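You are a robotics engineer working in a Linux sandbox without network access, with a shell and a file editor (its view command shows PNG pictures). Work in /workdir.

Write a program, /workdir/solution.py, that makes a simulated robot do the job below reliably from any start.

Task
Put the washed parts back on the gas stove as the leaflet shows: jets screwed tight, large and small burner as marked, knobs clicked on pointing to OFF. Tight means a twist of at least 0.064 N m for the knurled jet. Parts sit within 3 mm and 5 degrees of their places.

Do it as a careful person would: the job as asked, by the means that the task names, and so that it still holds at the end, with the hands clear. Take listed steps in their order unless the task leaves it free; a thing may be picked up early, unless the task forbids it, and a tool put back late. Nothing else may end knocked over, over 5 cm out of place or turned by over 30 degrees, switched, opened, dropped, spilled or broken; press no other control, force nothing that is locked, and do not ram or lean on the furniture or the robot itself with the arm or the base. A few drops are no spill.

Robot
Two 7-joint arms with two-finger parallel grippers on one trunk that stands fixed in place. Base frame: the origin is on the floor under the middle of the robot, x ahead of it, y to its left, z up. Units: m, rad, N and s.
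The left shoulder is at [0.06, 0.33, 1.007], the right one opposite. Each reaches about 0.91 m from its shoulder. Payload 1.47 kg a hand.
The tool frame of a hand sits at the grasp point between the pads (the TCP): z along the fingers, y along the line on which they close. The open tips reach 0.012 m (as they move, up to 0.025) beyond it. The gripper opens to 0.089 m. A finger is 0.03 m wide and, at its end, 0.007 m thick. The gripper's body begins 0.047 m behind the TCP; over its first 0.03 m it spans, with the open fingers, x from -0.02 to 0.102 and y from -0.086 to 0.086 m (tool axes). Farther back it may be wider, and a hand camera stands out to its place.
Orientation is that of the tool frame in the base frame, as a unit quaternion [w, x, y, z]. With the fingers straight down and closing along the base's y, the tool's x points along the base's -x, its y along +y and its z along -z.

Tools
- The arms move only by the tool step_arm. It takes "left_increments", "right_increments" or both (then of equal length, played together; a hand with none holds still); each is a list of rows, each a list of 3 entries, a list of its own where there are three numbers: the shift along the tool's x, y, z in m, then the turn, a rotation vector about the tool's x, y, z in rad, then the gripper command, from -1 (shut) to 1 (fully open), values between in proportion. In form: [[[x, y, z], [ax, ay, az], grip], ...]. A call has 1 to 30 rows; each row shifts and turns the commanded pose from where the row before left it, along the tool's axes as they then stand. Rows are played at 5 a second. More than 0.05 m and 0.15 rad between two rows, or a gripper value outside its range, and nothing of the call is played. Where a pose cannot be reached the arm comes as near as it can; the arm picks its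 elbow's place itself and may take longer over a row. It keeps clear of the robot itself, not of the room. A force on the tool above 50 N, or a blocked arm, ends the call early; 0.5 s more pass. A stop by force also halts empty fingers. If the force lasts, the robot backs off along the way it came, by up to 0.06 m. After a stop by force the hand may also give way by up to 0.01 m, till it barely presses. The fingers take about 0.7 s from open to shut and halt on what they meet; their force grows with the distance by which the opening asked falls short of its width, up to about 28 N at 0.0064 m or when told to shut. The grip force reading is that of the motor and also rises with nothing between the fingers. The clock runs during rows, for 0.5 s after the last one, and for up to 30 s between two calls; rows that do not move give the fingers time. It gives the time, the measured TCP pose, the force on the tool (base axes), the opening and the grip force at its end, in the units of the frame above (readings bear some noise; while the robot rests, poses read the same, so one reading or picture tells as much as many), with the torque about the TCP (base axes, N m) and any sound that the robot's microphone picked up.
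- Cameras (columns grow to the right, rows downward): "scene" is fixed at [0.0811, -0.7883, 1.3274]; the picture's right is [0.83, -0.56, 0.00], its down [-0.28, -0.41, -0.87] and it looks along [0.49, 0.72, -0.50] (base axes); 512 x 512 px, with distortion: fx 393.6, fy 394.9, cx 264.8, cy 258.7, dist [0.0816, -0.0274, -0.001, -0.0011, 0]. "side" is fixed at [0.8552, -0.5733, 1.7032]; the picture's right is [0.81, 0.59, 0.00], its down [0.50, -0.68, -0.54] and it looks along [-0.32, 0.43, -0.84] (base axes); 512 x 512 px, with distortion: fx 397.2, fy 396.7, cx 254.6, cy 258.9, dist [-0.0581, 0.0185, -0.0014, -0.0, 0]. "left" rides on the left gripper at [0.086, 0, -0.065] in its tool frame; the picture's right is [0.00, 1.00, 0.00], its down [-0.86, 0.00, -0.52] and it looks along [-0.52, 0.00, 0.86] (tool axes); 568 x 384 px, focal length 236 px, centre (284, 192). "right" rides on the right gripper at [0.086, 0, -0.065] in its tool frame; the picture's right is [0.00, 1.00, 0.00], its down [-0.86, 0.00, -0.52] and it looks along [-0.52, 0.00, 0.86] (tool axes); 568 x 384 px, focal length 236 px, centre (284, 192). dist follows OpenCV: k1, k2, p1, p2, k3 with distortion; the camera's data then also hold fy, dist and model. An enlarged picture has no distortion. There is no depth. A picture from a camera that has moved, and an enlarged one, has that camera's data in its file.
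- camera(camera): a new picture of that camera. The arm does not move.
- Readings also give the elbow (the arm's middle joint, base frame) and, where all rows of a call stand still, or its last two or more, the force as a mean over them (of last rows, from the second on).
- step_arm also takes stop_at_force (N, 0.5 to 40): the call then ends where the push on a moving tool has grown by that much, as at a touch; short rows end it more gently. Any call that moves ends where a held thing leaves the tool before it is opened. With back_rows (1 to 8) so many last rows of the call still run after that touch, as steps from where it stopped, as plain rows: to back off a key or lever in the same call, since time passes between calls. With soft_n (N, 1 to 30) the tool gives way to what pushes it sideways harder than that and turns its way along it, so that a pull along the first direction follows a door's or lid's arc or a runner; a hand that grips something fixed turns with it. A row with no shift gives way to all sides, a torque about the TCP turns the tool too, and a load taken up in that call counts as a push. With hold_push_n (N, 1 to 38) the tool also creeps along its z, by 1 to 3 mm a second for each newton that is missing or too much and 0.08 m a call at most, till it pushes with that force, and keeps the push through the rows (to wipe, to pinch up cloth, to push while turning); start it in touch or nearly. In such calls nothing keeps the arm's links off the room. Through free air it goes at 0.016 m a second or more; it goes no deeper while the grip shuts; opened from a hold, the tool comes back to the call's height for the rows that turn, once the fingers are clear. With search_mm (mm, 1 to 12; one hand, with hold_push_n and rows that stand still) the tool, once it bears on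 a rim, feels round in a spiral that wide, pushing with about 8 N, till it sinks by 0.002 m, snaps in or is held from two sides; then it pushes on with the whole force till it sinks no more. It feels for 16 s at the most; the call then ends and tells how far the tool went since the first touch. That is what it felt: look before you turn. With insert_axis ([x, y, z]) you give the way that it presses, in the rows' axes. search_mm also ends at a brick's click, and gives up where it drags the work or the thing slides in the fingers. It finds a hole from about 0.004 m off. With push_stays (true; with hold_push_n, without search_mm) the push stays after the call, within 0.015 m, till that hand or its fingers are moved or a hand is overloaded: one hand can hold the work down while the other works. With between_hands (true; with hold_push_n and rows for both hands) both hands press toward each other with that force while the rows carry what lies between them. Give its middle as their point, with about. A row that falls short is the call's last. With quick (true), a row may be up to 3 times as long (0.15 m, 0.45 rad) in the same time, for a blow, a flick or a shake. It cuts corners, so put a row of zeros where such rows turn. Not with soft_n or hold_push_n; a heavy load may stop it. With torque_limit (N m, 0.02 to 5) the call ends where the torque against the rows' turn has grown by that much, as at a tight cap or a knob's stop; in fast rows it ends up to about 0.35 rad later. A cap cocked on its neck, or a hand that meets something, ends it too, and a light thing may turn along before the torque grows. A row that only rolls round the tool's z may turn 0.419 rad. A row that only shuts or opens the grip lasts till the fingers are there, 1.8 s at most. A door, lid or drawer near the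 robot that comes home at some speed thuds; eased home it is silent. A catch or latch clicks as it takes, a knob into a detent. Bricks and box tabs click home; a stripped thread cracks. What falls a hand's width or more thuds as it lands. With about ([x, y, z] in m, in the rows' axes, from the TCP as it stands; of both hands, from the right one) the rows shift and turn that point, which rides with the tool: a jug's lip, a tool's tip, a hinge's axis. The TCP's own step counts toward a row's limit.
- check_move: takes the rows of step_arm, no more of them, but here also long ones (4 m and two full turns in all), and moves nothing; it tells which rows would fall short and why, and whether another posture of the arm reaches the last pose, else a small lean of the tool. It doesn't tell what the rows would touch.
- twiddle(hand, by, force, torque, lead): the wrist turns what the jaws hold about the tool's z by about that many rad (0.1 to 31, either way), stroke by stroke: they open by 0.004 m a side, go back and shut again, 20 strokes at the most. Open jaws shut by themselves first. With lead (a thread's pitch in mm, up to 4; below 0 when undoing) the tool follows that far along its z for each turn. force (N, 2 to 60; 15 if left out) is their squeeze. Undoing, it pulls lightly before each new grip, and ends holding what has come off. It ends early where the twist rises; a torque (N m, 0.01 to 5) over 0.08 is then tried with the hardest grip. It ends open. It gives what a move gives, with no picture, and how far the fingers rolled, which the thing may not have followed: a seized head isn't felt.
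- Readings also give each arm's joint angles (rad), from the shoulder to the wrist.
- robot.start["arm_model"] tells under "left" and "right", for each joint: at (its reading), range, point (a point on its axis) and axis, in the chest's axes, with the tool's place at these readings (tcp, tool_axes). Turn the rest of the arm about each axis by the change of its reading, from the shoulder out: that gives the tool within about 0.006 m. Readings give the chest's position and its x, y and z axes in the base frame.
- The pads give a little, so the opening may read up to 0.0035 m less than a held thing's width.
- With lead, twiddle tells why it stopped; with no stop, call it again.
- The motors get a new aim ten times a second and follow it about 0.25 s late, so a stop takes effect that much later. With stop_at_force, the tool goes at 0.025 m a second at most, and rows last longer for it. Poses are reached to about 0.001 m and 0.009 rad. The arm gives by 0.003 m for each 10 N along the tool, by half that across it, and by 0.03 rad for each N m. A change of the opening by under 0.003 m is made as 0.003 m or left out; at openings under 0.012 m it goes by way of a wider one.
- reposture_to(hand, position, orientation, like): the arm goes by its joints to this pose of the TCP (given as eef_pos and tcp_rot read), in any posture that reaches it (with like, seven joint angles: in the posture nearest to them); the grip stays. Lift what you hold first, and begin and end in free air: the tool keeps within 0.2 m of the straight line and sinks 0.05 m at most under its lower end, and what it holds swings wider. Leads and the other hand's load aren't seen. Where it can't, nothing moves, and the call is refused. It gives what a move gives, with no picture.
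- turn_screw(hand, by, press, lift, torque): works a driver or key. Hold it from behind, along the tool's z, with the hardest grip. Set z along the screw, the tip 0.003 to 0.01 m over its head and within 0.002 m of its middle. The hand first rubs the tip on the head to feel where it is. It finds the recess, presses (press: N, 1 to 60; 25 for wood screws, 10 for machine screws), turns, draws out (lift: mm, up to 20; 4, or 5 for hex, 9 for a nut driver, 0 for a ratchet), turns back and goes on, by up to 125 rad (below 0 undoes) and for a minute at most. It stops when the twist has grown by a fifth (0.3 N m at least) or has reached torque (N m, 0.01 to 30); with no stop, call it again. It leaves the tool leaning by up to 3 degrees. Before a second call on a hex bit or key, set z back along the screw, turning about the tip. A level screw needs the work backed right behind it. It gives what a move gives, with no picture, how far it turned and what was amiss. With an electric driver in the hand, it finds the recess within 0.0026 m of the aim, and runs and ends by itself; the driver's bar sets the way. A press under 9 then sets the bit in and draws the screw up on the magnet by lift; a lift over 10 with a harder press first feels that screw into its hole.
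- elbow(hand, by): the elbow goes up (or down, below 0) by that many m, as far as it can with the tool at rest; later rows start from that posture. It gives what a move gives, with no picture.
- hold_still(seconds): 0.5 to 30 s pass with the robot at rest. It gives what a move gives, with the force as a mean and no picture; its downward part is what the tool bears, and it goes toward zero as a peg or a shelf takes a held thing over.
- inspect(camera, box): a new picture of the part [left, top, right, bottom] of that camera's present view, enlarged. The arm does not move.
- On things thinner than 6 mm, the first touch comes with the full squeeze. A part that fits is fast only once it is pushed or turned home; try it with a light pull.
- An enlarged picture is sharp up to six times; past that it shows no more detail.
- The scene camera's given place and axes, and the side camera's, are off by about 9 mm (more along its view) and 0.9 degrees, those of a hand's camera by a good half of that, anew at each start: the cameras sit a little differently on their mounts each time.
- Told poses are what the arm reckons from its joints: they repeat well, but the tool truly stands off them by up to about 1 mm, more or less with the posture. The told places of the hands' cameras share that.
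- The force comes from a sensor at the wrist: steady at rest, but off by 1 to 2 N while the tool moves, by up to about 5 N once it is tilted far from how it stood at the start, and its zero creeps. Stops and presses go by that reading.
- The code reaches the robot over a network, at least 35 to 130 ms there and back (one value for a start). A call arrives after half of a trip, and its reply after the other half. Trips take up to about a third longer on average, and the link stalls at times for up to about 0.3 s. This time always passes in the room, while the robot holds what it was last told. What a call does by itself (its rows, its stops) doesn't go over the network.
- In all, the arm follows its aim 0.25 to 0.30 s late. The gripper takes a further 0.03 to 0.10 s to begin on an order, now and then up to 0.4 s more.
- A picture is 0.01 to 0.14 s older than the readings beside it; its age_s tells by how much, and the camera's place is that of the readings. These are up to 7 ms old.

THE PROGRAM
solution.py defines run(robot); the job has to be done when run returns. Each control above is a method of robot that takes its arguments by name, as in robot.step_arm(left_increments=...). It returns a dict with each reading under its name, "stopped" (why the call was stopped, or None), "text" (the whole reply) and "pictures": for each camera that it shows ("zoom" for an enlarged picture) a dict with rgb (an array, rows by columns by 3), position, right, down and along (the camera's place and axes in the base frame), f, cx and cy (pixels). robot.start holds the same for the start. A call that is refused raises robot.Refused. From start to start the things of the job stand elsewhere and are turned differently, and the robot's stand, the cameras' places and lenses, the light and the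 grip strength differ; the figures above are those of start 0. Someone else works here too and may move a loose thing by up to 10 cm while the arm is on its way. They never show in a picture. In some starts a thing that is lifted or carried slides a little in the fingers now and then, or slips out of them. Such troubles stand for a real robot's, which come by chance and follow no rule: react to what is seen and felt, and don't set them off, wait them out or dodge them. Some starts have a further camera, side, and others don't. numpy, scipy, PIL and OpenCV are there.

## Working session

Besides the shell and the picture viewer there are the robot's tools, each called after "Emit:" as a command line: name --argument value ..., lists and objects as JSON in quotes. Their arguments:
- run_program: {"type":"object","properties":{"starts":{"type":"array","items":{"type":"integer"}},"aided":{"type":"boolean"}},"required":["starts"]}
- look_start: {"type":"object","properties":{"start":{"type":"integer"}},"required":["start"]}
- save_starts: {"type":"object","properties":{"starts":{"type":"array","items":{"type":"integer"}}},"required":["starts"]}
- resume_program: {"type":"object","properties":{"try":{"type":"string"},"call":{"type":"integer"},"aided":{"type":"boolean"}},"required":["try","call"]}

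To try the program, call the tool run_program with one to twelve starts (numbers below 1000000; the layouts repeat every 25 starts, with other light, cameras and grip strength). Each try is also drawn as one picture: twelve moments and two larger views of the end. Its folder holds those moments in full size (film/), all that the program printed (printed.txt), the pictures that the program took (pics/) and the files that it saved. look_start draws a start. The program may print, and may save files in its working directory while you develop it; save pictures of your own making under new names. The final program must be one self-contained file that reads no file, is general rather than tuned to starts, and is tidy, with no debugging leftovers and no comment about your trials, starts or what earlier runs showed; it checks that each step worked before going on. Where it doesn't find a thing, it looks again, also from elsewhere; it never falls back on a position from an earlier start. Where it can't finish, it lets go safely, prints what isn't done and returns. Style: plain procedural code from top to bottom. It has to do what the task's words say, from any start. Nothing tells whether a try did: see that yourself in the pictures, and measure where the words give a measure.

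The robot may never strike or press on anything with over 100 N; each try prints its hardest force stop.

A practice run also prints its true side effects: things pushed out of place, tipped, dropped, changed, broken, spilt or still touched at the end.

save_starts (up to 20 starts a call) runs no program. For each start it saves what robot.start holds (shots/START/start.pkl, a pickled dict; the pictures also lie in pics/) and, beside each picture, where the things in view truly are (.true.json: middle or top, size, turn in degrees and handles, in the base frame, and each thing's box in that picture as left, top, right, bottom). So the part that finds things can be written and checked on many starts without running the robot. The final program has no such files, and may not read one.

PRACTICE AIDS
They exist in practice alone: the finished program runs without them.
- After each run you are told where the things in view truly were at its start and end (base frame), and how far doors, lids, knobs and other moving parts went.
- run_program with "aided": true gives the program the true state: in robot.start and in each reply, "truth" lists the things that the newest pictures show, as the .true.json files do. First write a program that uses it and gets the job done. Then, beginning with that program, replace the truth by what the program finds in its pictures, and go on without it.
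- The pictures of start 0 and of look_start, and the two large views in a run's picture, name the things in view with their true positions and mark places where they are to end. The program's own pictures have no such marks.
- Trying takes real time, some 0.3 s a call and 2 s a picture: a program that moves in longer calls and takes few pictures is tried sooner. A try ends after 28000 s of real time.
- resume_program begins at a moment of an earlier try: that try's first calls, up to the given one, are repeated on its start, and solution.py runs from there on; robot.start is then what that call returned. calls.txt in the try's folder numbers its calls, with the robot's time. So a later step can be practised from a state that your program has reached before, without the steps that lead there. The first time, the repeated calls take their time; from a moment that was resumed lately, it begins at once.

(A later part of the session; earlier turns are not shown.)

```bash
cd /workdir && cat p3_motion.py p4_find.py
```

```text
# ---------------------------------------------------------------- arm motion

class Trouble(Exception):
    """A step did not work out."""


def tool_rot(heading, tilt):
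    """Fingers down with the camera's side toward the heading, then the tips swung that way by the tilt (degrees)."""
    return turn(UP * np.radians(heading)) @ np.diag([1.0, -1.0, -1.0]) @ turn([0, np.radians(tilt), 0])


def heading_of(rot):
    return np.degrees(np.arctan2(rot[0, 1], -rot[1, 1]))


def wrapped(angle):
    return (angle + 180) % 360 - 180


def outward(hand, point):
    """The heading from the hand's shoulder to a point."""
    return np.degrees(np.arctan2(point[1] - hand["shoulder"][1], point[0] - hand["shoulder"][0]))


def dot(a, b):
    return (a * b).sum(axis=-1, keepdims=True)


def posture(hand, pos, rot):
    """For tool poses: the distance from shoulder to wrist, and the wrist's swivel, bend and twist in degrees."""
    z = rot[..., 2]
    flange = pos - 0.2467 * z - hand["shoulder"]
    forearm = flange
    stretch = np.linalg.norm(flange - 0.076 * unit(flange - dot(flange, z) * z), axis=-1)
    for _ in range(3):
        ahead = unit(forearm - dot(forearm, z) * z)
        wrist = flange - 0.076 * ahead
        span = np.linalg.norm(wrist, axis=-1, keepdims=True)
        dip = np.arccos(np.clip((0.0347 + span ** 2) / (0.7024 * span), -1, 1)) + 0.2225
        dip -= np.arcsin(wrist[..., 2:] / span)
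        out = unit(wrist * [1, 1, 0])
        forearm, under = out * np.cos(dip) - UP * np.sin(dip), -out * np.sin(dip) - UP * np.cos(dip)
    swivel = np.arctan2(dot(z, np.cross(UP, out)), dot(z, under))
    bend = np.arccos(np.clip(dot(z, forearm), -1, 1))
    twist = np.arctan2(dot(ahead, rot[..., 1]), dot(ahead, rot[..., 0]))
    return (stretch, *np.degrees([swivel, bend, twist])[..., 0])


def strain(hand, pos, rot):
    """How awkward tool poses are for the arm: about 0 when easy, infinite when out of its reach."""
    stretch, swivel, bend, twist = posture(hand, pos, rot)
    cost = (np.maximum(stretch - 0.6, 0) / 0.06) ** 2 + (np.maximum(35 - bend, 0) / 20) ** 2
    cost += (twist / 150) ** 2 + (swivel / 130) ** 2
    within = (stretch > 0.24) & (stretch < MAX_STRETCH) & (bend > 15) & (abs(swivel) < 125) & (abs(twist) < MAX_TWIST)
    return np.where(within, cost, np.inf)


def within_reach(hand, pos, rot):
    """The position, drawn in toward the shoulder if the arm would fall short of it."""
    inward = unit((hand["shoulder"] - pos) * [1, 1, 0])
    for _ in range(10):
        excess = posture(hand, pos, rot)[0] - MAX_STRETCH - 3 * MM
        if excess < 0.1 * MM:
            break
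        pos = pos + excess * inward
    return pos


def read(hand, reply):
    """Take over the readings of a reply."""
    name = hand["name"]
    w, x, y, z = reply[name + "_tcp_rot"]
    hand.update(at=np.array(reply[name + "_eef_pos"], float), axes=Rotation.from_quat([x, y, z, w]).as_matrix(),
                opening=reply[name + "_width"], force=np.array(reply[name + "_wrist_force"], float),
                torque=np.array(reply[name + "_wrist_torque"], float), joints=reply[name + "_joint angles"],
                reply=reply)


def resync(hand, share=1.0):
    """Draw the pose that the hand is believed to be told toward the one that it reads."""
    error = Rotation.from_matrix(hand["axes"] @ hand["rot"].T).as_rotvec()
    hand["pos"] = hand["pos"] + share * (hand["at"] - hand["pos"])
    hand["rot"] = turn(share * error) @ hand["rot"]


def grip_for(opening):
    return float(np.clip(2 * opening / FULL_OPENING - 1, -1, 1))


def play(hand, poses, **options):
    """Take the hand through closely spaced poses. Returns False if it was stopped or fell short."""
    steps, last = [], hand["pos"]
    for pos, rot in poses:
        count = int(np.linalg.norm(pos - last) / 0.045) + 1
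        steps += [(point, rot) for point in np.linspace(last, pos, count + 1)[1:]]
        last = pos
    for first in range(0, len(steps), 30):
        rows, start = [], hand["pos"]
        for pos, rot in steps[first:first + 30]:
            rows.append([(hand["rot"].T @ (pos - hand["pos"])).tolist(),
                         Rotation.from_matrix(hand["rot"].T @ rot).as_rotvec().tolist(), hand["grip"]])
            hand["pos"], hand["rot"] = pos, rot
        reply = hand["robot"].step_arm(**{hand["name"] + "_increments": rows}, **options)
        read(hand, reply)
        trace(hand, "play", len(rows), options)
        if reply["stopped"] or "out of reach" in reply["text"]:
            way = unit(hand["pos"] - start)
            on_line = start + way * ((hand["at"] - start) @ way)
            told = hand["rot"]
            resync(hand)
            if "stop_at_force" in options and np.linalg.norm(on_line - hand["at"]) < 3 * MM:
                hand["pos"], hand["rot"] = on_line, told
            return False
    return True


def line(hand, pos, rot=None, step=0.035, start=None):
    """Poses along a straight line, as far as the arm reaches; the wrist turns the way that keeps clear of its stop."""
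    pos0, rot0 = start or (hand["pos"], hand["rot"])
    rot = rot0 if rot is None else rot
    twist0 = wrapped(heading_of(rot0) - outward(hand, pos0))
    if np.allclose(rot0, hand["rot"]):
        twist0 += 360 * np.round((hand["side"] * np.degrees(hand["joints"][6]) - twist0) / 360)
    sweep = outward(hand, pos) + wrapped(heading_of(rot) - outward(hand, pos)) - outward(hand, pos0) - twist0
    spin = UP * np.radians(0 if rot is rot0 else sweep)
    rest = Rotation.from_matrix((turn(spin) @ rot0).T @ rot).as_rotvec()
    count = int(max(np.linalg.norm(pos - pos0) / step, (np.linalg.norm(spin) + np.linalg.norm(rest)) / 0.145)) + 1
    poses = [(pos0 + (pos - pos0) * t, turn(spin * t) @ rot0 @ turn(rest * t)) for t in np.arange(1, count + 1) / count]
    return [(within_reach(hand, *pose), pose[1]) for pose in poses]


def follow(hand, *legs, free=True):
    """Move along lists of poses, with a pause after each, and come to rest; free tells that nothing holds the hand."""
    poses = [pose for leg in legs for pose in leg + leg[-1:]]
    if not play(hand, poses + poses[-1:] * 2):
        raise Trouble("the %s arm was stopped on its way" % hand["name"])
    if free and np.linalg.norm(hand["at"] - hand["pos"]) > 1.5 * MM:
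        resync(hand, 0.5)


def move(hand, pos, rot=None, step=0.035):
    follow(hand, line(hand, pos, rot, step))


def rise(hand, z):
    """Go straight up to that height, if the hand is lower."""
    if hand["pos"][2] < z:
        move(hand, np.r_[hand["pos"][:2], z], step=0.02)


def feel(hand, pos, force, step):
    """Go straight down to a position until something pushes back. Returns whether it got there."""
    above = (np.r_[pos[:2], hand["pos"][2]], hand["rot"])
    return play(hand, line(hand, pos, step=step, start=above), stop_at_force=force)


def elbow_out(hand):
    """How far the elbow stands to the side of the upright plane through shoulder and wrist."""
    out = unit((hand["at"] - 0.25 * hand["axes"][:, 2] - hand["shoulder"]) * [1, 1, 0])
    return np.cross(UP, out) @ (hand["reply"][hand["name"] + "_elbow"] - hand["shoulder"])


def raise_elbow(hand):
    """Bring the elbow back over the arm if it has wandered; posture() counts on that."""
    if abs(elbow_out(hand)) > 0.1:
        read(hand, hand["robot"].elbow(hand=hand["name"], by=0.2))
        trace(hand, "play", 0, "ELBOW")


def set_jaws(hand, opening):
    """Open the jaws that wide, or with 0 shut them on what lies between."""
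    hand["grip"] = grip_for(opening)
    play(hand, [(hand["pos"], hand["rot"])] * 2)


def photograph(hand, point, radius):
    """An enlarged view of what lies within the radius of a point, through the hand's camera."""
    rot = hand["axes"]
    told = dict(position=hand["at"] + rot @ CAMERA_AT, right=rot[:, 1], along=rot @ CAMERA_LOOKS,
                down=np.cross(rot @ CAMERA_LOOKS, rot[:, 1]))
    eye, axes = mounted(told, hand["mount"])
    local = axes @ (point - eye)
    rows, cols = hand["lens"]["rgb"].shape[:2]
    scale = hand["lens"]["f"] / max(local[2], 0.03)
    half = np.clip(radius * scale * np.linalg.norm(local) / max(local[2], 0.03), rows / 12, rows / 2)
    half = np.array([half * cols / rows, half])
    centre = np.clip(local[:2] * scale + [hand["lens"]["cx"], hand["lens"]["cy"]], half, [cols, rows] - half)
    box = np.clip(np.rint(np.r_[centre - half, centre + half]), 0, [cols, rows, cols, rows])
    picture = hand["robot"].inspect(camera=hand["name"], box=[int(n) for n in box])["pictures"]["zoom"]
    return make_view(picture, hand["mount"], (hand["at"], rot), hand["opening"])


def aimed(point, rot, distance):
    """The TCP position at which the hand's camera looks at the point from that distance."""
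    return point - rot @ (CAMERA_AT + CAMERA_LOOKS * distance)


def make_hand(robot, name):
    start = robot.start
    shoulder = np.array(start["chest position"]) + start["arm_model"][name]["point"][1]
    hand = dict(robot=robot, name=name, side=1 if name == "left" else -1, shoulder=shoulder, grip=1.0,
                mount=np.zeros(6), centre=0.0, lens=start["pictures"][name], holds=None)
    read(hand, start)
    hand.update(pos=hand["at"], rot=hand["axes"])
    return hand


# ---------------------------------------------------------------- recognising parts

def family(kind):
    return kind.split()[-1]


def placed(part, points):
    """Points given in the part's frame, in the base frame."""
    return part["pos"] + np.asarray(points) @ part["rot"].T


def apart(a, b):
    """Horizontal distance between two points."""
    return np.linalg.norm((a - b)[:2])


def lowest(part):
    return placed(part, MODELS[part["kind"]]["points"])[:, 2].min()


def resting(kind, spot, rot):
    """A part turned that way with its middle over the spot and its lowest point on the spot's level."""
    part = dict(kind=kind, pos=np.zeros(3), rot=rot)
    return dict(part, pos=spot - np.r_[middle(part)[:2], lowest(part)])


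def circle(part, radius, height):
    """Points round the part's axis; radius and height are shares of the part's own."""
    model, a = MODELS[part["kind"]], np.linspace(0, 2 * np.pi, 24, endpoint=False)
    return placed(part, np.c_[np.cos(a), np.sin(a), np.ones(24)]
                  * [radius * model["radius"], radius * model["radius"], height * model["height"]])


def yellowness(rgb):
    return rgb @ [-0.55, 1.0, -0.45] / (rgb.mean(axis=-1) + 10)


def merit(part, view):
    """The fit's edge score, cut down where the colours are not those of such a part."""
    name = family(part["kind"])
    skin = colours(view, circle(part, *SKINS[name]))
    skin = skin[~np.isnan(skin[:, 0])]
    if len(skin) < 12:
        return 0.0
    brass = np.percentile(yellowness(skin), 65) - np.median(yellowness(view["smooth"][::8, ::8]))
    fits = (brass > 0.04) == (name in ("jet", "ring"))
    if name == "cap":
        inner, outer = (colours(view, circle(part, radius, 1.0)) + 10 for radius in (0.35, 0.8))
        fits = fits and np.median(np.abs(np.log(np.nan_to_num(inner / outer, nan=1.0)))) < 0.25
    return part["score"] * (1.0 if fits else 0.3)


def with_pointer(knob, view):
    """The knob with its frame turned so that the white mark lies on its x."""
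    def contrast(guess):
        x, y = np.meshgrid(np.linspace(6, 13, 8), [-3.6, 0, 3.6])
        left, mark, right = np.nan_to_num(colours(view, placed(guess, np.dstack([x, y, 0 * x + 21]) * MM))).mean(axis=(1, 2))
        return mark - (left + right) / 2

    return max(knob, dict(knob, rot=knob["rot"] @ turn(UP * np.pi)), key=contrast)


def poses_of(kind, spot, fine):
    """Ways in which a part may lie at a spot: few for a first search, more for a fine one."""
    if kind == "jet":
        rots = [np.eye(3), turn([np.pi, 0, 0])]
        rots += [turn(UP * np.radians(a)) @ turn([0, np.pi / 2, 0]) for a in range(0, 360, 20 if fine else 45)]
    else:
        yaws = dict(support=range(0, 90, 6 if fine else 15), knob=range(0, 180, 15 if fine else 45)).get(kind, [0])
        tilts = [np.eye(3)]
        if family(kind) in ("knob", "ring", "cap"):
            tilts += [turn(np.radians([25 * np.cos(a), 25 * np.sin(a), 0])) for a in np.arange(4) * np.pi / 2]
        rots = [tilt @ turn(UP * np.radians(yaw)) for tilt in tilts for yaw in yaws]
    return [resting(kind, spot, rot) for rot in rots]


def likely_spots(kind, view, spot, radius, count):
    """Where, within the radius of a spot and on its level, a wide view seems to show such a part."""
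    if kind == "jet":
        brass = yellowness(view["smooth"])
        _, _, stats, centres = cv2.connectedComponentsWithStats((brass > np.median(brass) + 0.06).astype(np.uint8))
        sizes = stats[:, 2:4].max(axis=1) * (view["eye"][2] - spot[2]) / view["f"]
        return [np.r_[on_level(view, centre, spot[2] + 0.008)[:2], spot[2]]
                for centre, size in zip(centres, sizes) if 0.008 < size < 0.03]
    spots = []
    found = [part for guess in poses_of(kind, spot, False) for part in sightings(guess, view, radius, count)]
    for part in sorted(found, key=lambda p: -merit(p, view)):
        if merit(part, view) > 0.25 and all(apart(middle(part), s) > MODELS[kind]["radius"] for s in spots):
            spots.append(np.r_[middle(part)[:2], spot[2]])
    return spots[:count]


def identify(kind, view, spot, radius):
    """The best fit of such a part to a close view, in any pose within the radius of the spot; its score tells how good."""
    guesses = [part for guess in poses_of(kind, spot, True) for part in sightings(guess, view, radius)]
    guesses = sorted(guesses, key=lambda p: -merit(p, view))[:6]
    if not guesses:
        return dict(resting(kind, spot, np.eye(3)), score=0.0)
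    part = fit(guesses, [view], MM, [3 * MM, 3 * MM, 6 * MM, 0.15, 0.15, 0.15])
    part["score"] = merit(part, view)
    return with_pointer(part, view) if kind == "knob" else part


def refit(part, views, radius, slack):
    """A part whose pose is roughly known, fitted anew."""
    guesses = [part] + sightings(part, views[-1], radius, 2, level=slack[2] == 0)
    return fit(guesses, views, 0.8 * MM, slack)
```

```bash
cd /workdir && cat p5_scene.py p6_plan.py
```

```text
# ---------------------------------------------------------------- finding the stove and the parts

def fixture(scene, kind, place):
    stove = scene["stove"]
    return dict(kind=kind, pos=placed(stove, place), rot=stove["rot"])


def in_stove_frame(scene, points):
    return (points - scene["stove"]["pos"]) @ scene["stove"]["rot"]


def set_stove(scene, left, right, place):
    """Set the stove's frame from where a left and a right fixture stand; place is the left one's in that frame."""
    across = unit((left - right) * [1, 1, 0])
    rot = np.c_[np.cross(across, UP), across, UP]
    scene["stove"] = dict(pos=(left + right) / 2 - rot[:, 0] * place[0], rot=rot)


def overview(hand, eye):
    """Take the camera to a place, looking straight down, and picture what the fingers leave free."""
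    rot = tool_rot(0, LOOK_DOWN)
    move(hand, eye - rot @ CAMERA_AT, rot)
    return photograph(hand, eye + [0.07, 0, -0.35], 0.14)


def find_stove(scene, hand):
    """Find the stove by its two burner posts and the knob stems in front of them."""
    for x, y, z in ((0.6, -0.05, 0), (0.6, 0.1, 0), (0.5, -0.2, 0), (0.7, -0.1, 0), (0.6, -0.05, 0.08)):
        view = overview(hand, np.array([x, y, WORKTOP_GUESS + 0.38 + z]))
        for lift in (0, 0.02, -0.02, 0.04, -0.04):
            guess = resting("post", np.array([x + 0.07, y, WORKTOP_GUESS - TABLE + lift]), np.eye(3))
            posts = [settle(post, [view], MM, [3 * MM] * 2 + [0] * 4) for post in sightings(guess, view, 0.3, 8)]
            for left, right in itertools.permutations(sorted(posts, key=lambda p: -p["score"])[:4], 2):
                if np.linalg.norm(left["pos"] - right["pos"] - np.subtract(*POSTS)) > 0.06:
                    continue
                if abs(apart(left["pos"], right["pos"]) - 2 * POSTS[0][1]) > 0.006:
                    continue
                set_stove(scene, left["pos"], right["pos"], POSTS[0])
                stems = [fixture(scene, "stem", place) for place in STEMS]
                stems = [refit(stem, [photograph(hand, middle(stem), 0.03)], 0.012, [4 * MM] * 3 + [0] * 3) for stem in stems]
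                trace(hand, "stove", lift, scene["stove"]["pos"], left["score"], right["score"], [s["score"] for s in stems])
                if min(part["score"] for part in [left, right] + stems) > 0.3:
                    return
    raise Trouble("the stove was not found")


def calibrate(scene, hand):
    """Find how the hand's camera sits on its mount by viewing the stems from all round. Returns where they stand."""
    take_turn(scene, hand)
    stems = [fixture(scene, "stem", place) for place in STEMS]
    spots = np.array([middle(stem) for stem in stems])
    target = spots.mean(axis=0)
    seen = []

    def misfit(x):
        errors = [x[:3] / 0.02, x[3:6] / 0.04, (x[6:] - spots.ravel()) / 0.1]
        for view, k, pixel in seen:
            eye, axes = mounted(view["picture"], x[:6])
            point = x[6 + 3 * k:9 + 3 * k]
            error = project(dict(view, eye=eye, axes=axes), point) - pixel
            errors.append(error / view["f"] * np.linalg.norm(point - eye) / MM)
        return np.concatenate(errors)

    solution = np.r_[np.zeros(6), spots.ravel()]
    stations = [(0, 31, 0.3), (0, 0, 0.2), (-85, 0, 0.15), (-60, 35, 0.2), (60, 35, 0.2), (85, 0, 0.15), (0, 0, 0.14)]
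    for count, (twist, tilt, distance) in enumerate(stations * 2, 1):
        rot = tool_rot(outward(hand, target) + twist, tilt)
        move(hand, aimed(target, rot, distance), rot)
        for k, stem in enumerate(stems):
            guess = dict(stem, pos=stem["pos"] + solution[6 + 3 * k:9 + 3 * k] - spots[k])
            view = photograph(hand, middle(guess), 0.025)
            found = refit(guess, [view], 0.02, [4 * MM] * 3 + [0] * 3)
            if found["score"] > 0.35:
                seen.append((view, k, project(view, middle(found))))
        solution = least_squares(misfit, solution, x_scale=MM, loss="soft_l1", f_scale=0.3).x
        hand["mount"] = solution[:6]
        errors = np.abs(misfit(solution)[12:]).reshape(-1, 2).max(axis=1)
        if count >= len(stations) and (errors < 0.6).sum() >= 11:
            trace(hand, "mount", solution[:3] / MM, np.degrees(solution[3:6]), solution[6:], np.round(errors, 2))
            return solution[6:].reshape(2, 3) - UP * MODELS["stem"]["height"] / 2
    raise Trouble("the %s camera could not be calibrated" % hand["name"])


def label_mark(scene, hand, place):
    """Higher for LARGE than for SMALL: the one begins with letters that are empty on top, the other ends in them."""
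    view = photograph(hand, placed(scene["stove"], place), 0.035)
    x, y = np.meshgrid(np.arange(15, -15, -0.25), np.arange(35, -35, -0.25), indexing="ij")
    grey = np.nan_to_num(colours(view, placed(scene["stove"], place + np.dstack([x, y, 0 * x]) * MM)).mean(axis=2))
    ink = cv2.morphologyEx(grey, cv2.MORPH_BLACKHAT, np.ones((15, 15)))
    ink = np.maximum(ink - 0.35 * np.percentile(ink, 99), 0)
    rows, cols = (np.searchsorted(np.cumsum(ink.sum(axis=k)), ink.sum() * np.array([0.01, 0.99])) for k in (1, 0))
    top = ink[rows[0]:(rows[0] + rows[1]) // 2, cols[0]:cols[1]].sum(axis=0)
    return (top[-len(top) // 3:].sum() - top[:len(top) // 3].sum()) / (top.sum() + 1e-6)


def read_labels(scene, hand):
    """The burner sizes, left and right, as the labels in front of them tell."""
    rot = tool_rot(0, LOOK_DOWN)
    for offset in ((0, 0, 0.25), (-0.05, 0, 0.21), (-0.03, 0.06, 0.3)):
        move(hand, placed(scene["stove"], np.mean(LABELS, axis=0) + offset) - rot @ CAMERA_AT, rot)
        left, right = (label_mark(scene, hand, place) for place in LABELS)
        trace(hand, "labels", left, right)
        if abs(left - right) > 0.1:
            return ["large", "small"] if left > right else ["small", "large"]
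    raise Trouble("the burners' labels could not be read")


def park(hand):
    """Take the hand out of the way, high up on its own side, and the arm into its usual posture."""
    home, rot = np.array([0.42, 0.45 * hand["side"], WORKTOP_GUESS + 0.32]), tool_rot(0, 0)
    try:
        rise(hand, WORKTOP_GUESS + 0.26)
        move(hand, home, rot)
        raise_elbow(hand)
    except Trouble:
        if hand["reply"]["stopped"]:
            raise
    if np.abs(hand["joints"] - HOME_JOINTS).max() > 0.8 and hand["at"][2] > WORKTOP_GUESS + 0.2:
        x, y, z, w = Rotation.from_matrix(rot).as_quat()
        read(hand, hand["robot"].reposture_to(hand=hand["name"], position=home.tolist(), orientation=[w, x, y, z],
                                              like=HOME_JOINTS.tolist()))
        resync(hand)
        trace(hand, "play", 0, "REPOSTURE")


def take_turn(scene, hand):
    """Make room for this hand to work."""
    if scene["busy"] is not hand:
        park(scene["busy"])
        scene["busy"] = hand


def overlapping(a, b):
    """Whether two sightings lie too close together to be different parts."""
    sizes = [MODELS[part["kind"]]["radius"] for part in (a, b)]
    if min(sizes) < 0.04 < max(sizes):
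        return False
    return apart(middle(a), middle(b)) < 0.6 * sum(sizes)


def floor_at(scene, point):
    """The height of the stove's top, the mat or the table at a point."""
    x, y, _ = in_stove_frame(scene, point)
    tops = [top for x0, x1, y0, y1, top in SLABS if x0 < x < x1 and y0 < y < y1]
    return scene["stove"]["pos"][2] + max(tops + [TABLE])


def missing(scene, kind):
    return STOCK[kind] - sum(part["kind"] == kind for part in scene["parts"])


def look_over(scene, hand, eye, levels, reach):
    """Picture the worktop from one place and add the missing parts that show within reach of the mat."""
    view = overview(hand, eye)
    fixtures = [fixture(scene, "post", place) for place in POSTS] + [fixture(scene, "stem", place) for place in STEMS]
    x0, x1, y0, y1, _ = SLABS[0]
    for kind, level in itertools.product(STOCK, scene["stove"]["pos"][2] + np.array(levels)):
        for spot in likely_spots(kind, view, np.r_[eye[:2] + [0.07, 0], level], 0.3, 4) if missing(scene, kind) else []:
            spot = on_level(view, project(view, spot), floor_at(scene, spot))
            x, y, _ = in_stove_frame(scene, spot)
            guess = resting(kind, spot, np.eye(3))
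            if not (x0 - reach < x < x1 + reach and y0 - reach < y < y1 + reach) or abs(spot[2] - level) > 0.02:
                continue
            if not missing(scene, kind) or any(overlapping(guess, other) for other in scene["parts"] + fixtures):
                continue
            part = identify(kind, photograph(hand, middle(guess), MODELS[kind]["radius"] + 0.018), spot, 0.018)
            trace(hand, "seen", part)
            if part["score"] > SURE[family(kind)]:
                scene["parts"].append(dict(part, seated=False))


def survey(scene, kinds, search):
    """Look the worktop over, in one of the ways to search it, till all parts of these kinds are known."""
    side = scene["busy"]["side"]
    for x, y in [(x, y * side) for k, y in enumerate(search["columns"]) for x in search["rows"][::(-1) ** k]]:
        if any(missing(scene, kind) for kind in kinds):
            hand = scene["hands"][int(y < 0)]
            eye = placed(scene["stove"], (x, y, search["height"]))
            take_turn(scene, hand)
            rise(hand, eye[2] - 0.12)
            look_over(scene, hand, eye, search["levels"], search["reach"])


# ---------------------------------------------------------------- planning grasps

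def height_map(scene, margin, without=()):
    """The height of all known things on a grid over the worktop, each widened by the margin."""
    stove = scene["stove"]
    heights = np.full((600, 900), TABLE, np.float32)
    for x0, x1, y0, y1, top in SLABS:
        (i0, j0), (i1, j1) = cells(np.array([[x0, y0], [x1, y1]]))
        heights[i0:i1 + 1, j0:j1 + 1] = top
    (i0, j0), (_, j1) = cells(np.array([[LEAFLET[0], -LEAFLET[1]], LEAFLET]))
    heights[i0:, j0:j1] = np.minimum(TABLE + 1.8 * CELL * np.arange(len(heights) - i0), 0.3)[:, None]
    things = [fixture(scene, "post", place) for place in POSTS] + [fixture(scene, "stem", place) for place in STEMS]
    for part in things + [part for part in scene["parts"] if not any(part is other for other in without)]:
        points = in_stove_frame(scene, placed(part, MODELS[part["kind"]]["cloud"]))
        np.maximum.at(heights, tuple(cells(points).T), points[:, 2].astype(np.float32))
    size = 2 * int(round(margin / CELL)) + 1
    return dict(stove=stove, heights=cv2.dilate(heights, cv2.getStructuringElement(cv2.MORPH_ELLIPSE, (size, size))))


def cells(points):
    return np.clip(np.rint(points[..., :2] / CELL) + [400, 450], 0, [599, 899]).astype(int)


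def clearance(ground, cloud, pos, rot):
    """How far the lowest-lying of the points that ride with the tool is above the things under it."""
    points = in_stove_frame(ground, pos + cloud @ rot.T)
    return (points[:, 2] - ground["heights"][tuple(cells(points).T)]).min()


@functools.lru_cache(maxsize=None)
def hand_cloud(*openings):
    """Points on the gripper (tool frame) with its jaws at these openings."""
    points = [lattice((-0.02, -0.055, -0.047), (0.102, 0.055, -0.047), 0.01),
              lattice((0.102, -0.055, -0.077), (0.102, 0.055, -0.047), 0.015),
              lattice((-0.04, -0.045, -0.3), (-0.04, 0.045, -0.077), 0.012)]
    for opening, side in itertools.product(openings, (-1, 1)):
        for back in np.r_[0, 4, 8:70:6] * MM:
            thick = np.interp(back, [0, 0.004, 0.008, 0.03, 0.05, 0.06], [0.007, 0.008, 0.015, 0.018, 0.032, 0.047])
            z = tip_reach(opening) - back
            points.append(lattice((-0.015, side * opening / 2, z), (0.015, side * (opening / 2 + thick), z), 0.0075))
    return np.vstack(points)


def width_of(kind):
    return GRIPS[family(kind)].get("width", 2 * MODELS[kind]["radius"] / MM) * MM


@functools.lru_cache(maxsize=None)
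def grasps(kind):
    """The ways to hold a part as (cost, TCP position, tool rotation) in the part's frame."""
    grip = GRIPS[family(kind)]
    band = np.linspace(*grip["band"], 21)
    found = []
    for tilt, across, depth in itertools.product(grip["tilts"], (0, -5, 5, -9, 9), (1.8, 3, 4.3, 7)):
        rot = tool_rot(0, tilt)
        # The middle of the band lies `across` from the pads' middle line and `depth` from their tips.
        tip = UP * band.mean() - rot[:, 0] * across + rot[:, 2] * depth
        on_pad = (band[:, None] * UP - tip) @ rot
        cover = np.clip(np.minimum(14 - abs(on_pad[:, 0]), -on_pad[:, 2]) / 3, 0, 1).mean()
        if cover < 0.45 or (abs(tilt) < 60 and tip[2] - 15 * abs(rot[2, 0]) < grip["lowest"]):
            continue
        cost = 3 * (1 - cover) + (across / 14) ** 2 + depth / 60 + abs(rot[2, 0] * rot[2, 2]) / 2
        for (x, y), spin in itertools.product(grip.get("off", [(0, 0)]), (0, np.pi) if kind == "knob" else (0,)):
            pos = (tip + [x, -y, 0]) * MM - rot[:, 2] * tip_reach(width_of(kind))
            found.append((cost, turn(UP * spin) @ pos, turn(UP * spin) @ rot))
    return found


def surroundings(scene, without):
    """Height maps for a roomy and a tight grasp, each with the jaws' gap to the part and its extra cost."""
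    return [(height_map(scene, margin, without), gap, extra) for margin, gap, extra in ((0.006, 0.008, 0), (0.003, 0.005, 1))]


def best_pose(hand, part, grasp, around, steady=0):
    """The easiest clear tool pose for a grasp of the part, of all that the part's symmetry allows.

    steady is the cost of turning the hand away from how it stands; with it, less room will do."""
    copies = dict(knob=1, support=4).get(part["kind"], 24)
    rots = part["rot"]
    if copies == 24 and 10 < lean(rots) < 170:
        slope = np.cross(UP, rots[:, 2]) @ rots
        rots = rots @ turn(UP * np.arctan2(slope[1], slope[0]))
    rots = rots @ turn(np.outer(np.arange(copies) * 2 * np.pi / copies, UP))
    poss, rots = part["pos"] + rots @ grasp[1], rots @ grasp[2]
    usable = (rots[:, 2, 2] < 0.02) & (abs(rots[:, 2, 1]) < 0.7) & (rots[:, 2, 0] > -0.75)
    poss, rots = poss[usable], rots[usable]
    best = dict(cost=np.inf)
    if usable.any():
        costs = strain(hand, np.array([poss, poss + UP * (0.02 + part.get("entry", 0))]), rots).max(axis=0)
        costs += 4 * rots[:, 2, 1] ** 2 + steady * (3 - (rots * hand["rot"]).sum(axis=(1, 2)))
        width = width_of(part["kind"])
        for (ground, gap, extra), k in itertools.product(around, np.argsort(costs)):
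            if costs[k] + extra < best["cost"]:
                room = clearance(ground, hand_cloud(width, min(width + 2 * gap, FULL_OPENING)), poss[k], rots[k])
                if room > (-1.2 if steady else 0.9) * MM:
                    best = dict(cost=costs[k] + extra, hand=hand, pos=poss[k], rot=rots[k], gap=gap)
    return best


def stopovers(scene, part):
    """Free places on the stove's top at which the part could be set down and taken anew."""
    ground = height_map(scene, 0.008, [part])
    rots = [np.eye(3)]
    if part["kind"] == "knob":
        rots = [turn(UP * yaw) for yaw in np.radians([0, 90, -90])]
    if part["kind"] == "jet" and lean(part["rot"]) > 45:
        rots += [turn(UP * yaw) @ turn([0, np.pi / 2, 0]) for yaw in np.radians([90, -90])]
    for rot, (x, y) in itertools.product(rots, STOPOVERS):
        stop = resting(part["kind"], placed(scene["stove"], (x, y, 0)), scene["stove"]["rot"] @ rot)
        fits = MODELS[part["kind"]]["radius"] < min(x - SLABS[-1][0], SLABS[-1][3] - abs(y)) - 0.01
        if fits and clearance(ground, MODELS[part["kind"]]["cloud"], stop["pos"], stop["rot"]) > -MM:
            yield stop


def plan_for(scene, part, seat):
    """The first move on the best route of a part to its seat: how to take it, and where to put it."""
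    ways = list(itertools.product(grasps(part["kind"]), scene["hands"]))
    firmness = np.array([grasp[0] + 0.2 * (hand is not scene["busy"]) for grasp, hand in ways])

    def station(pose, around):
        holds = [best_pose(hand, pose, grasp, around) for grasp, hand in ways]
        return dict(pose=pose, holds=holds, costs=np.array([hold["cost"] for hold in holds]))

    def cost_of(route):
        return sum((firmness + a["costs"] + b["costs"]).min() + 1 for a, b in zip(route, route[1:]))

    around = surroundings(scene, [part])
    route = [station(part, around), station(seat, surroundings(scene, [part, seat["on"]]))]
    if cost_of(route) > 3.5:
        stops = [station(stop, around) for stop in stopovers(scene, part)]
        route = min(([route[0], *between, route[1]] for n in range(4) for between in itertools.permutations(stops, n)),
                    key=cost_of)
    if cost_of(route) == np.inf:
        raise Trouble("no way was found to take hold of the %s" % part["kind"])
    k = np.argmin(firmness + route[0]["costs"] + route[1]["costs"])
    plan = dict(route[0]["holds"][k], grasp=ways[k][0], end_rot=route[1]["holds"][k]["rot"], target=route[1]["pose"])
    trace(plan["hand"], "plan", plan, cost_of(route), len(route))
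    return plan


def seat_for(scene, kind, fixed):
    """Where a part belongs at a post or stem, with the piece that it goes on."""
    name, height, entry = SEATS[family(kind)]
    on = [part for part in scene["parts"] + [fixed]
          if family(part["kind"]) == name and part.get("seated", True) and apart(part["pos"], fixed["pos"]) < 0.01]
    if not on:
        raise Trouble("the %s that the %s goes on is not in place" % (name, kind))
    rot = fixed["rot"] @ turn(UP * np.pi / 4 * (kind == "support"))
    return dict(kind=kind, pos=np.r_[on[0]["pos"][:2], fixed["pos"][2] + height * MM], rot=rot, on=on[0], entry=entry * MM)
```

```bash
cd /workdir && cat p7_handle.py
```

```text
# ---------------------------------------------------------------- handling parts

def carried(hand):
    """The held part, in the base frame."""
    part = hand["holds"]
    return dict(kind=part["kind"], pos=hand["at"] + hand["axes"] @ part["pos"], rot=hand["axes"] @ part["rot"])


def forget(scene, part):
    scene["parts"] = [other for other in scene["parts"] if other is not part]


def aloft(scene, hand, poses, floor):
    """The poses, raised to a level at which the hand and its load pass over the floor and all that stands higher."""
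    ground = height_map(scene, 0.012)
    ground["heights"] = np.maximum(ground["heights"], floor)
    cloud = hand_cloud(round(hand["opening"], 3), round((hand["grip"] + 1) * FULL_OPENING / 2, 3))
    if hand["holds"]:
        cloud = np.vstack([cloud, placed(hand["holds"], MODELS[hand["holds"]["kind"]]["cloud"])])
    level = min(pos[2] for pos, _ in poses)
    while True:
        raised = [(within_reach(hand, np.r_[pos[:2], max(pos[2], level)], rot), rot) for pos, rot in poses]
        lack = HEADROOM - min(clearance(ground, cloud, *pose) for pose in raised)
        if lack < MM or level > scene["stove"]["pos"][2] + 0.16:
            return raised
        level += min(lack, 0.02)


def travel(scene, hand, pos, rot):
    """Go up, across and down toward a pose, but stay clear above all that is known to be there."""
    for retry in (False, True):
        if retry or (abs(hand["joints"][2]) > 1.3 and apart(pos, hand["pos"]) > 0.15) or hand["joints"][5] < 0:
            park(hand)
        raise_elbow(hand)
        far = apart(pos, hand["pos"]) > 0.02 or np.abs(rot - hand["rot"]).max() > 0.3
        way = [(hand["pos"], hand["rot"])] + line(hand, pos, rot, 0.03)
        across = aloft(scene, hand, way, MAT + MODELS["support"]["height"] if far else TABLE)
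        end = aloft(scene, hand, [(pos, rot)], TABLE)[0][0]
        try:
            follow(hand, line(hand, np.r_[hand["pos"][:2], across[0][0][2]], step=0.012), across)
            if hand["pos"][2] > end[2] + MM:
                if not feel(hand, end, 6, 5 * MM):
                    raise Trouble("the %s hand met something on its way down" % hand["name"])
                follow(hand, [(hand["pos"], hand["rot"])])
            return
        except Trouble:
            if retry or hand["reply"]["stopped"]:
                raise


def descend(hand, goal, force):
    """Set the TCP plumb over a goal and feel down to it. Returns by how much it stays above."""
    goal_told = goal + hand["pos"] - hand["at"]
    if apart(goal, hand["at"]) > 0.3 * MM:
        move(hand, np.r_[goal_told[:2], hand["pos"][2]], step=0.005)
        goal_told = goal + hand["pos"] - hand["at"]
    if hand["at"][2] - goal[2] < 0.012 or feel(hand, goal_told + UP * 0.006, force, 3 * MM):
        feel(hand, goal_told, force, MM)
    return hand["at"][2] - goal[2]


def let_go(scene, hand, gap):
    """Open the jaws by the gap on each side, draw them straight up clear of everything, and open them wide."""
    hand["holds"] = None
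    set_jaws(hand, min(hand["opening"] + 2 * gap, FULL_OPENING))
    move(hand, hand["pos"] + UP * 0.015, step=0.005)
    travel(scene, hand, hand["pos"], hand["rot"])
    hand["grip"] = 1.0
    travel(scene, hand, hand["pos"], hand["rot"])


def picture_of(hand, part):
    return photograph(hand, middle(part), MODELS[part["kind"]]["radius"] + 0.016)


def visit(scene, hand, part, rot):
    """Picture a part from where it lies ahead of the open fingers."""
    sight = np.array([-0.26, 0.0, 0.97]) * (0.14 + MODELS[part["kind"]]["radius"])
    travel(scene, hand, middle(part) - rot @ (CAMERA_AT + sight), rot)
    return picture_of(hand, part)


def locate(part, views):
    """A part's exact pose from close views; where the views allow it, it stands or lies level."""
    free = refit(part, views, 0.005, [3 * MM] * 3 + [0.1] * 3)
    axis = free["rot"][:, 2]
    spin = swing(axis, unit(axis * (UP if abs(axis[2]) > 0.7 else 1 - UP)))
    level = dict(free, pos=middle(free) + spin @ (free["pos"] - middle(free)), rot=spin @ free["rot"])
    level = fit([level], views, 0.8 * MM, [3 * MM] * 3 + [0, 0, 0.1])
    trace(dict(name=" "), "locate", free, level)
    return level if level["score"] > 0.9 * free["score"] else free


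def measure_hold(hand):
    """Find how the part lies in the fingers; it may have swung or slid there."""
    part = carried(hand)
    kind, axes = part["kind"], hand["axes"]
    if hand["opening"] < width_of(kind) / 2:
        raise Trouble("the %s slipped out of the fingers" % kind)
    view = picture_of(hand, part)
    pinch = hand["at"] + axes[:, 2] * (tip_reach(hand["opening"]) - 3 * MM)
    slid = sightings(part, view, 0.012, 2, level=False)
    swung = [dict(part, pos=pinch + spin @ (part["pos"] - pinch), rot=spin @ part["rot"])
             for spin in turn(np.outer([0, 0.08, -0.08, 0.16, -0.16], axes[:, 0 if kind == "dish" else 1]))]
    if kind == "dish":
        found = fit(swung + slid, [view], 0.8 * MM, [3 * MM] * 3 + [0.1, 0.1, 0], axes)
    else:
        shifts = [3 * MM, 1.5 * MM, MM]
        free = fit(swung + slid, [view], 0.8 * MM, shifts + [0.005, 0.1, 0.005], axes)
        found = fit([part] + slid, [view], 0.8 * MM, shifts + [0.003] * 3, axes)
        trace(hand, "locate", free, found)
        found = found if found["score"] > 0.93 * free["score"] else free
    trace(hand, "!hold", found, "moved", (middle(found) - middle(part)) @ axes / MM, np.degrees(Rotation.from_matrix(found["rot"] @ part["rot"].T).as_rotvec() @ axes))
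    if found["score"] < 0.7 * SURE[family(kind)]:
        raise Trouble("the %s does not lie in the fingers as it should" % kind)
    hand["holds"].update(pos=(found["pos"] - hand["at"]) @ axes, rot=axes.T @ found["rot"])
    if kind == "jet":
        hand["centre"] = hand["holds"]["pos"][1]


def take(scene, part, seat):
    """Pick a part up in a way that suits its route to the seat. Returns the hand and where to put the part."""
    kind = part["kind"]
    plan = plan_for(scene, part, seat)
    hand = plan["hand"]
    take_turn(scene, hand)
    views = [visit(scene, hand, part, plan["rot"])]
    found = identify(kind, views[0], np.r_[middle(part)[:2], lowest(part)], 0.015)
    trace(hand, "!look", found)
    if found["score"] < SURE[family(kind)]:
        forget(scene, part)
        raise Trouble("the %s is not where it was" % kind)
    part.update(locate(found, views))

    plan = plan_for(scene, part, seat)
    if plan["hand"] is not hand:
        hand = plan["hand"]
        take_turn(scene, hand)
        views = [visit(scene, hand, part, plan["rot"])]
    travel(scene, hand, plan["pos"], plan["rot"])
    views.append(picture_of(hand, part))
    found = refit(part, views[1:], 0.005, [2 * MM] * 3 + [0.05] * 3)
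    trace(hand, "!near", found)
    if found["score"] < 0.8 * SURE[family(kind)]:
        forget(scene, part)
        raise Trouble("the %s is not where it was" % kind)
    part.update(locate(found, views))
    trace(hand, "!hover", part)
    pose = best_pose(hand, part, plan["grasp"], surroundings(scene, [part]), steady=5)
    if pose["cost"] == np.inf:
        raise Trouble("there is no room to take the %s" % kind)

    hand["grip"] = grip_for(width_of(kind) + 2 * pose["gap"])
    travel(scene, hand, pose["pos"], pose["rot"])
    if descend(hand, pose["pos"], 4) > 1.5 * MM:
        raise Trouble("the fingers met something on their way to the %s" % kind)
    set_jaws(hand, 0)
    if not max(-4 * MM, -width_of(kind) / 2) < hand["opening"] - width_of(kind) < 3.5 * MM:
        set_jaws(hand, width_of(kind) + 2 * pose["gap"])
        raise Trouble("the fingers did not close on the %s" % kind)
    _, pos, rot = plan["grasp"]
    pos = (pose["pos"] - hand["at"]) @ hand["axes"] * [1, 0, 1] - pos @ rot
    hand["holds"] = dict(kind=kind, pos=pos, rot=rot.T, origin=part, taken=pose)
    forget(scene, part)
    move(hand, hand["pos"] + UP * (0.02 + MODELS[kind]["radius"] / 3 + part.get("entry", 0)), step=0.005)
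    measure_hold(hand)
    return hand, plan["target"]


def pose_over(scene, hand, target, steady):
    """The tool pose at which the held part lies at the target."""
    part = hand["holds"]
    grasp = (0.0, -part["pos"] @ part["rot"], part["rot"].T)
    pose = best_pose(hand, target, grasp, surroundings(scene, [target.get("on")]), steady)
    if pose["cost"] == np.inf:
        raise Trouble("the %s cannot be brought to its place as it is held" % target["kind"])
    return pose


def sight_seat(scene, hand, seat):
    """The seat as this hand sees it, from a picture of the piece that the held part goes on."""
    kind, mate = seat["kind"], seat["on"]
    pose = pose_over(scene, hand, seat, 0)
    ahead = unit(np.cross(UP, pose["rot"][:, 1]))
    back = LOOK_BACK.get(kind, max(MODELS[kind]["radius"] + MODELS[mate["kind"]]["radius"] + 0.01, 0.045))
    beside = pose["rot"][:, 1] * ((seat["pos"] - pose["pos"]) @ pose["rot"][:, 1])
    travel(scene, hand, pose["pos"] + UP * seat["entry"] + beside - ahead * back, pose["rot"])
    found = refit(mate, [picture_of(hand, mate)], 0.006, [3 * MM] * 2 + [0] * 4)
    trace(hand, "!mate", found, (found["pos"] - mate["pos"]) / MM)
    if found["score"] < 0.25:
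        forget(scene, mate)
        raise Trouble("the %s that the %s goes on is not seen in its place" % (mate["kind"], kind))
    return dict(seat, pos=np.r_[found["pos"][:2], seat["pos"][2]])


def press_on(hand, goal):
    """Push the held knob down its stem toward the goal till it snaps on. Returns whether it withstands a light pull."""
    idle, lag = hand["force"], hand["pos"] - hand["at"]
    for _ in range(35):
        push = hand["force"] - idle
        if "heard: snap" in hand["reply"]["text"] or push[2] > (36 if hand["at"][2] - goal[2] < 0.005 else 20):
            break
        follow(hand, [(hand["pos"] + np.r_[0.2 * push[:2], -2] * MM, hand["rot"])], free=False)
    rest = hand["at"] + lag
    follow(hand, line(hand, rest + UP * 3.5 * MM, step=0.003), free=False)
    pull = idle[2] - hand["force"][2]
    trace(hand, "pressed", push, (rest - lag - goal) / MM, pull)
    if pull > 2:
        follow(hand, line(hand, rest), free=False)
    return pull > 2


def lower(scene, hand, target):
    """Bring the held part plumb over the target and down onto it. Returns the jaws' room there, or None if it jams."""
    for _ in range(3):
        pose = pose_over(scene, hand, target, 5)
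        travel(scene, hand, pose["pos"], pose["rot"])
        measure_hold(hand)
        if carried(hand)["rot"][:, 2] @ target["rot"][:, 2] > np.cos(np.radians(1.2)):
            break
    goal = hand["at"] + target["pos"] - carried(hand)["pos"]
    if target["kind"] == "knob" and "on" in target:
        descend(hand, goal + UP * (target["entry"] + 2 * MM), 5)
        down = press_on(hand, goal)
    else:
        down = descend(hand, goal - UP * 3 * MM, 5) < 5.2 * MM
    trace(hand, "!down", carried(hand), (hand["at"] - goal) / MM, down)
    return pose["gap"] if down else None


def put(scene, hand, target):
    """Set the held part down at a seat or stopover. Returns the part as it should now lie."""
    if "on" in target:
        target = sight_seat(scene, hand, target)
    for nudge in NUDGES:
        gap = lower(scene, hand, dict(target, pos=target["pos"] + np.r_[nudge, 0] * MM))
        if gap:
            part = dict(kind=target["kind"], pos=target["pos"], rot=target["rot"], seated=False)
            scene["parts"].append(part)
            let_go(scene, hand, gap)
            return part
        move(hand, hand["pos"] + UP * (0.008 + target.get("entry", 0)), step=0.005)
    raise Trouble("the %s does not go down into its place" % target["kind"])


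def sits_in(part, seat):
    offset = part["pos"] - seat["pos"]
    yaw = np.degrees(np.arctan2(*(seat["rot"].T @ part["rot"])[1::-1, 0]))
    copies = dict(knob=1, support=4).get(part["kind"], 360)
    return (np.linalg.norm(offset[:2]) < 2.8 * MM and -6 * MM < offset[2] < 2.3 * MM and lean(part["rot"]) < 3.5
            and abs(wrapped(yaw * copies)) < 4.5 * copies)


def check_seat(scene, hand, part, seat):
    """Look from where the hand is and from farther off whether the part sits in its seat, or else where it lies."""
    kind = part["kind"]
    views = [picture_of(hand, seat), visit(scene, hand, seat, hand["rot"])]
    found = locate(part, views)
    if merit(found, views[1]) < SURE[family(kind)] or not sits_in(found, seat):
        found = locate(identify(kind, views[1], seat["pos"], 0.02), views)
    if kind == "knob":
        found = with_pointer(found, views[1])
    part.update(found, seated=sits_in(found, seat), entry=seat["entry"])
    trace(hand, "!placed", part, (part["pos"] - seat["pos"]) / MM, merit(found, views[1]), part["seated"])
    if merit(found, views[1]) < SURE[family(kind)]:
        forget(scene, part)


def go_and_check(scene, part, seat):
    hand = scene["hands"][int(in_stove_frame(scene, seat["pos"])[1] < 0)]
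    take_turn(scene, hand)
    rot = tool_rot(outward(hand, seat["pos"]), 10)
    travel(scene, hand, aimed(middle(seat), rot, 0.14), rot)
    check_seat(scene, hand, part, seat)


def tighten(scene, jet):
    """Screw a jet home, stroke by stroke, until it holds out against the fingers' hardest twist."""
    def stroke(hand, grasp, half):
        spins = np.linspace(half, -half, int(half / 4) + 1)
        rots = turn(np.outer(np.radians(outward(hand, jet["pos"]) + spins), UP))
        sink = np.outer(spins - half, UP) * JET_PITCH / 360
        return jet["pos"] + rots @ (grasp[1] - grasp[2][:, 1] * hand["centre"]) + sink, rots @ grasp[2]

    def cost(way):
        return way[1][0] + 60 / way[2] + strain(way[0], *stroke(*way)).max() + 2 * (way[0] is not scene["busy"])

    upright = [grasp for grasp in grasps("jet") if grasp[2][2, 2] < -0.8]
    hand, grasp, half = min(itertools.product(scene["hands"], upright, (60, 45, 30)), key=cost)
    if hand is not scene["busy"]:
        take_turn(scene, hand)
        views = [visit(scene, hand, jet, tool_rot(outward(hand, jet["pos"]), 10))]
        jet.update(refit(jet, views, 0.004, [2 * MM] * 2 + [0] * 4))
    poss, rots = stroke(hand, grasp, half)
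    trace(hand, "strokes", half, grasp[0], grasp[1], np.degrees(np.arcsin(grasp[2][0, 2])), strain(hand, poss, rots).max(), hand["centre"])
    wide = width_of("jet") + 0.012
    hand["grip"] = grip_for(wide)
    travel(scene, hand, poss[0], rots[0])
    if descend(hand, poss[0], 4) > 1.5 * MM:
        raise Trouble("the fingers met something on their way to the jet")
    poss = poss + hand["pos"] - hand["at"]
    twists = []
    while len(twists) * 2 * half < 360 * (JET_TURNS + 2.5):
        set_jaws(hand, 0)
        follow(hand, list(zip(poss[1:], rots[1:])), free=False)
        force, torque = hand["force"], hand["torque"]
        set_jaws(hand, wide)
        twists.append((torque - hand["torque"] + np.cross(hand["at"] - jet["pos"], force - hand["force"]))[2])
        trace(hand, "twist", twists[-1], force - hand["force"])
        follow(hand, list(zip(poss[-2::-1], rots[-2::-1])), free=False)
        jet["tight"] = (len(twists) - 2) * 2 * half > 360 * JET_TURNS and np.mean(twists[-3:]) > TIGHT
        if jet["tight"]:
            jet["pos"] = jet["pos"] - UP * JET_TURNS * JET_PITCH
            break
    trace(hand, "tight", jet["tight"], np.round(twists, 2))
    let_go(scene, hand, 0)
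    if not jet["tight"]:
        forget(scene, jet)
        raise Trouble("the jet does not get tight")


# ---------------------------------------------------------------- the job

def seated_at(scene, kind, fixed):
    """The part of this kind that is known to sit at a post or stem, if any."""
    for part in scene["parts"]:
        if part["kind"] == kind and part["seated"] and apart(part["pos"], fixed["pos"]) < 0.01:
            return part
    return None


def done(scene, kind, fixed):
    part = seated_at(scene, kind, fixed)
    return part is not None and part.get("tight", kind != "jet")


def choose(scene, seat):
    """The loose part to bring to a seat: one that is on the stove already, or else the nearest."""
    loose = [part for part in scene["parts"] if part["kind"] == seat["kind"] and not part["seated"]]
    if not loose:
        raise Trouble("the %s was not found" % seat["kind"])
    side = np.sign(in_stove_frame(scene, seat["pos"])[1])
    return min(loose, key=lambda part: (lowest(part) < scene["stove"]["pos"][2] - 0.02, -side * part["pos"][1]))


def advance(scene, kind, fixed):
    """Take the next step toward having a part of this kind in its place at a post or stem."""
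    seat = seat_for(scene, kind, fixed)
    if missing(scene, kind):
        survey(scene, STOCK, FIRST_SEARCH)
    if missing(scene, kind) and not any(overlapping(seat, part) for part in scene["parts"] if part["kind"] == kind):
        scene["parts"].append(dict(kind=kind, pos=seat["pos"], rot=seat["rot"], seated=False))
        go_and_check(scene, scene["parts"][-1], seat)
    if not seated_at(scene, kind, fixed):
        survey(scene, [kind], WIDE_SEARCH)
        hand, target = take(scene, choose(scene, seat), seat)
        part = put(scene, hand, target)
        if target is seat:
            check_seat(scene, hand, part, seat)
    if kind == "jet" and seated_at(scene, kind, fixed):
        tighten(scene, seated_at(scene, kind, fixed))


def recover(scene):
    """After trouble: put back what the hand still holds, get it clear, and forget what may have been moved."""
    hand = scene["busy"]
    play(hand, [(hand["pos"], hand["rot"])] * 4)
    part = hand["holds"]
    if part and hand["opening"] > width_of(part["kind"]) / 2:
        pose = part["taken"]
        travel(scene, hand, pose["pos"], pose["rot"])
        descend(hand, pose["pos"] - UP * 2 * MM, 4)
        scene["parts"].append(part["origin"])
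    let_go(scene, hand, 0.005 if part else 0)
    level = scene["stove"]["pos"][2] - 0.02
    scene["parts"] = [part for part in scene["parts"] if part["seated"] or lowest(part) > level]


def assemble(scene, jobs):
    """Work through the jobs in their order, taking up again any that has come undone, and look the result over."""
    tries = [0] * len(jobs)
    while not all(done(scene, *job) for job in jobs):
        k = [done(scene, *job) for job in jobs].index(False)
        tries[k] += 1
        if tries[k] > MAX_TRIES:
            raise Trouble("the %s could not be put in its place" % jobs[k][0])
        try:
            advance(scene, *jobs[k])
        except Trouble as trouble:
            print("Trying again:", trouble)
            trace(scene["busy"], "TROUBLE", trouble)
            recover(scene)
    for kind, fixed in sorted(jobs[-6:], key=lambda job: job[1]["pos"][1] * scene["busy"]["side"], reverse=True):
        go_and_check(scene, seated_at(scene, kind, fixed), seat_for(scene, kind, fixed))


def withdraw(scene):
    """Set down whatever the hand still holds right where it is, and take the hand away."""
    hand = scene["busy"]
    if hand["holds"]:
        feel(hand, np.r_[hand["pos"][:2], scene["stove"]["pos"][2] + TABLE], 4, 3 * MM)
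        let_go(scene, hand, 0.005)
    park(hand)


def run(robot):
    hands = [make_hand(robot, "left"), make_hand(robot, "right")]
    scene = dict(hands=hands, parts=[], busy=hands[1])
    jobs = []
    try:
        park(hands[0])
        find_stove(scene, hands[1])
        set_stove(scene, *np.mean([calibrate(scene, hand) for hand in hands[::-1]], axis=0), STEMS[0])
        sizes = read_labels(scene, hands[0])
        for name, (size, post, stem) in itertools.product(SEATS, zip(sizes, POSTS, STEMS)):
            fixed = fixture(scene, "stem", stem) if name == "knob" else fixture(scene, "post", post)
            jobs.append((name if name in STOCK else size + " " + name, fixed))
        assemble(scene, jobs)
    except (Trouble, robot.Refused) as trouble:
        print("Stopped:", trouble)
        trace(scene["busy"], "STOPPED", trouble)
    try:
        withdraw(scene)
    except (Trouble, robot.Refused) as trouble:
        print("The hand could not be taken away:", trouble)
    undone = ["%s on the %s" % (kind, "left" if in_stove_frame(scene, fixed["pos"])[1] > 0 else "right")
              for kind, fixed in jobs if not done(scene, kind, fixed)]
    if undone or not jobs:
        print("Not done:", ", ".join(undone) or "everything")
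    else:
        print("All parts are back on the stove.")
```

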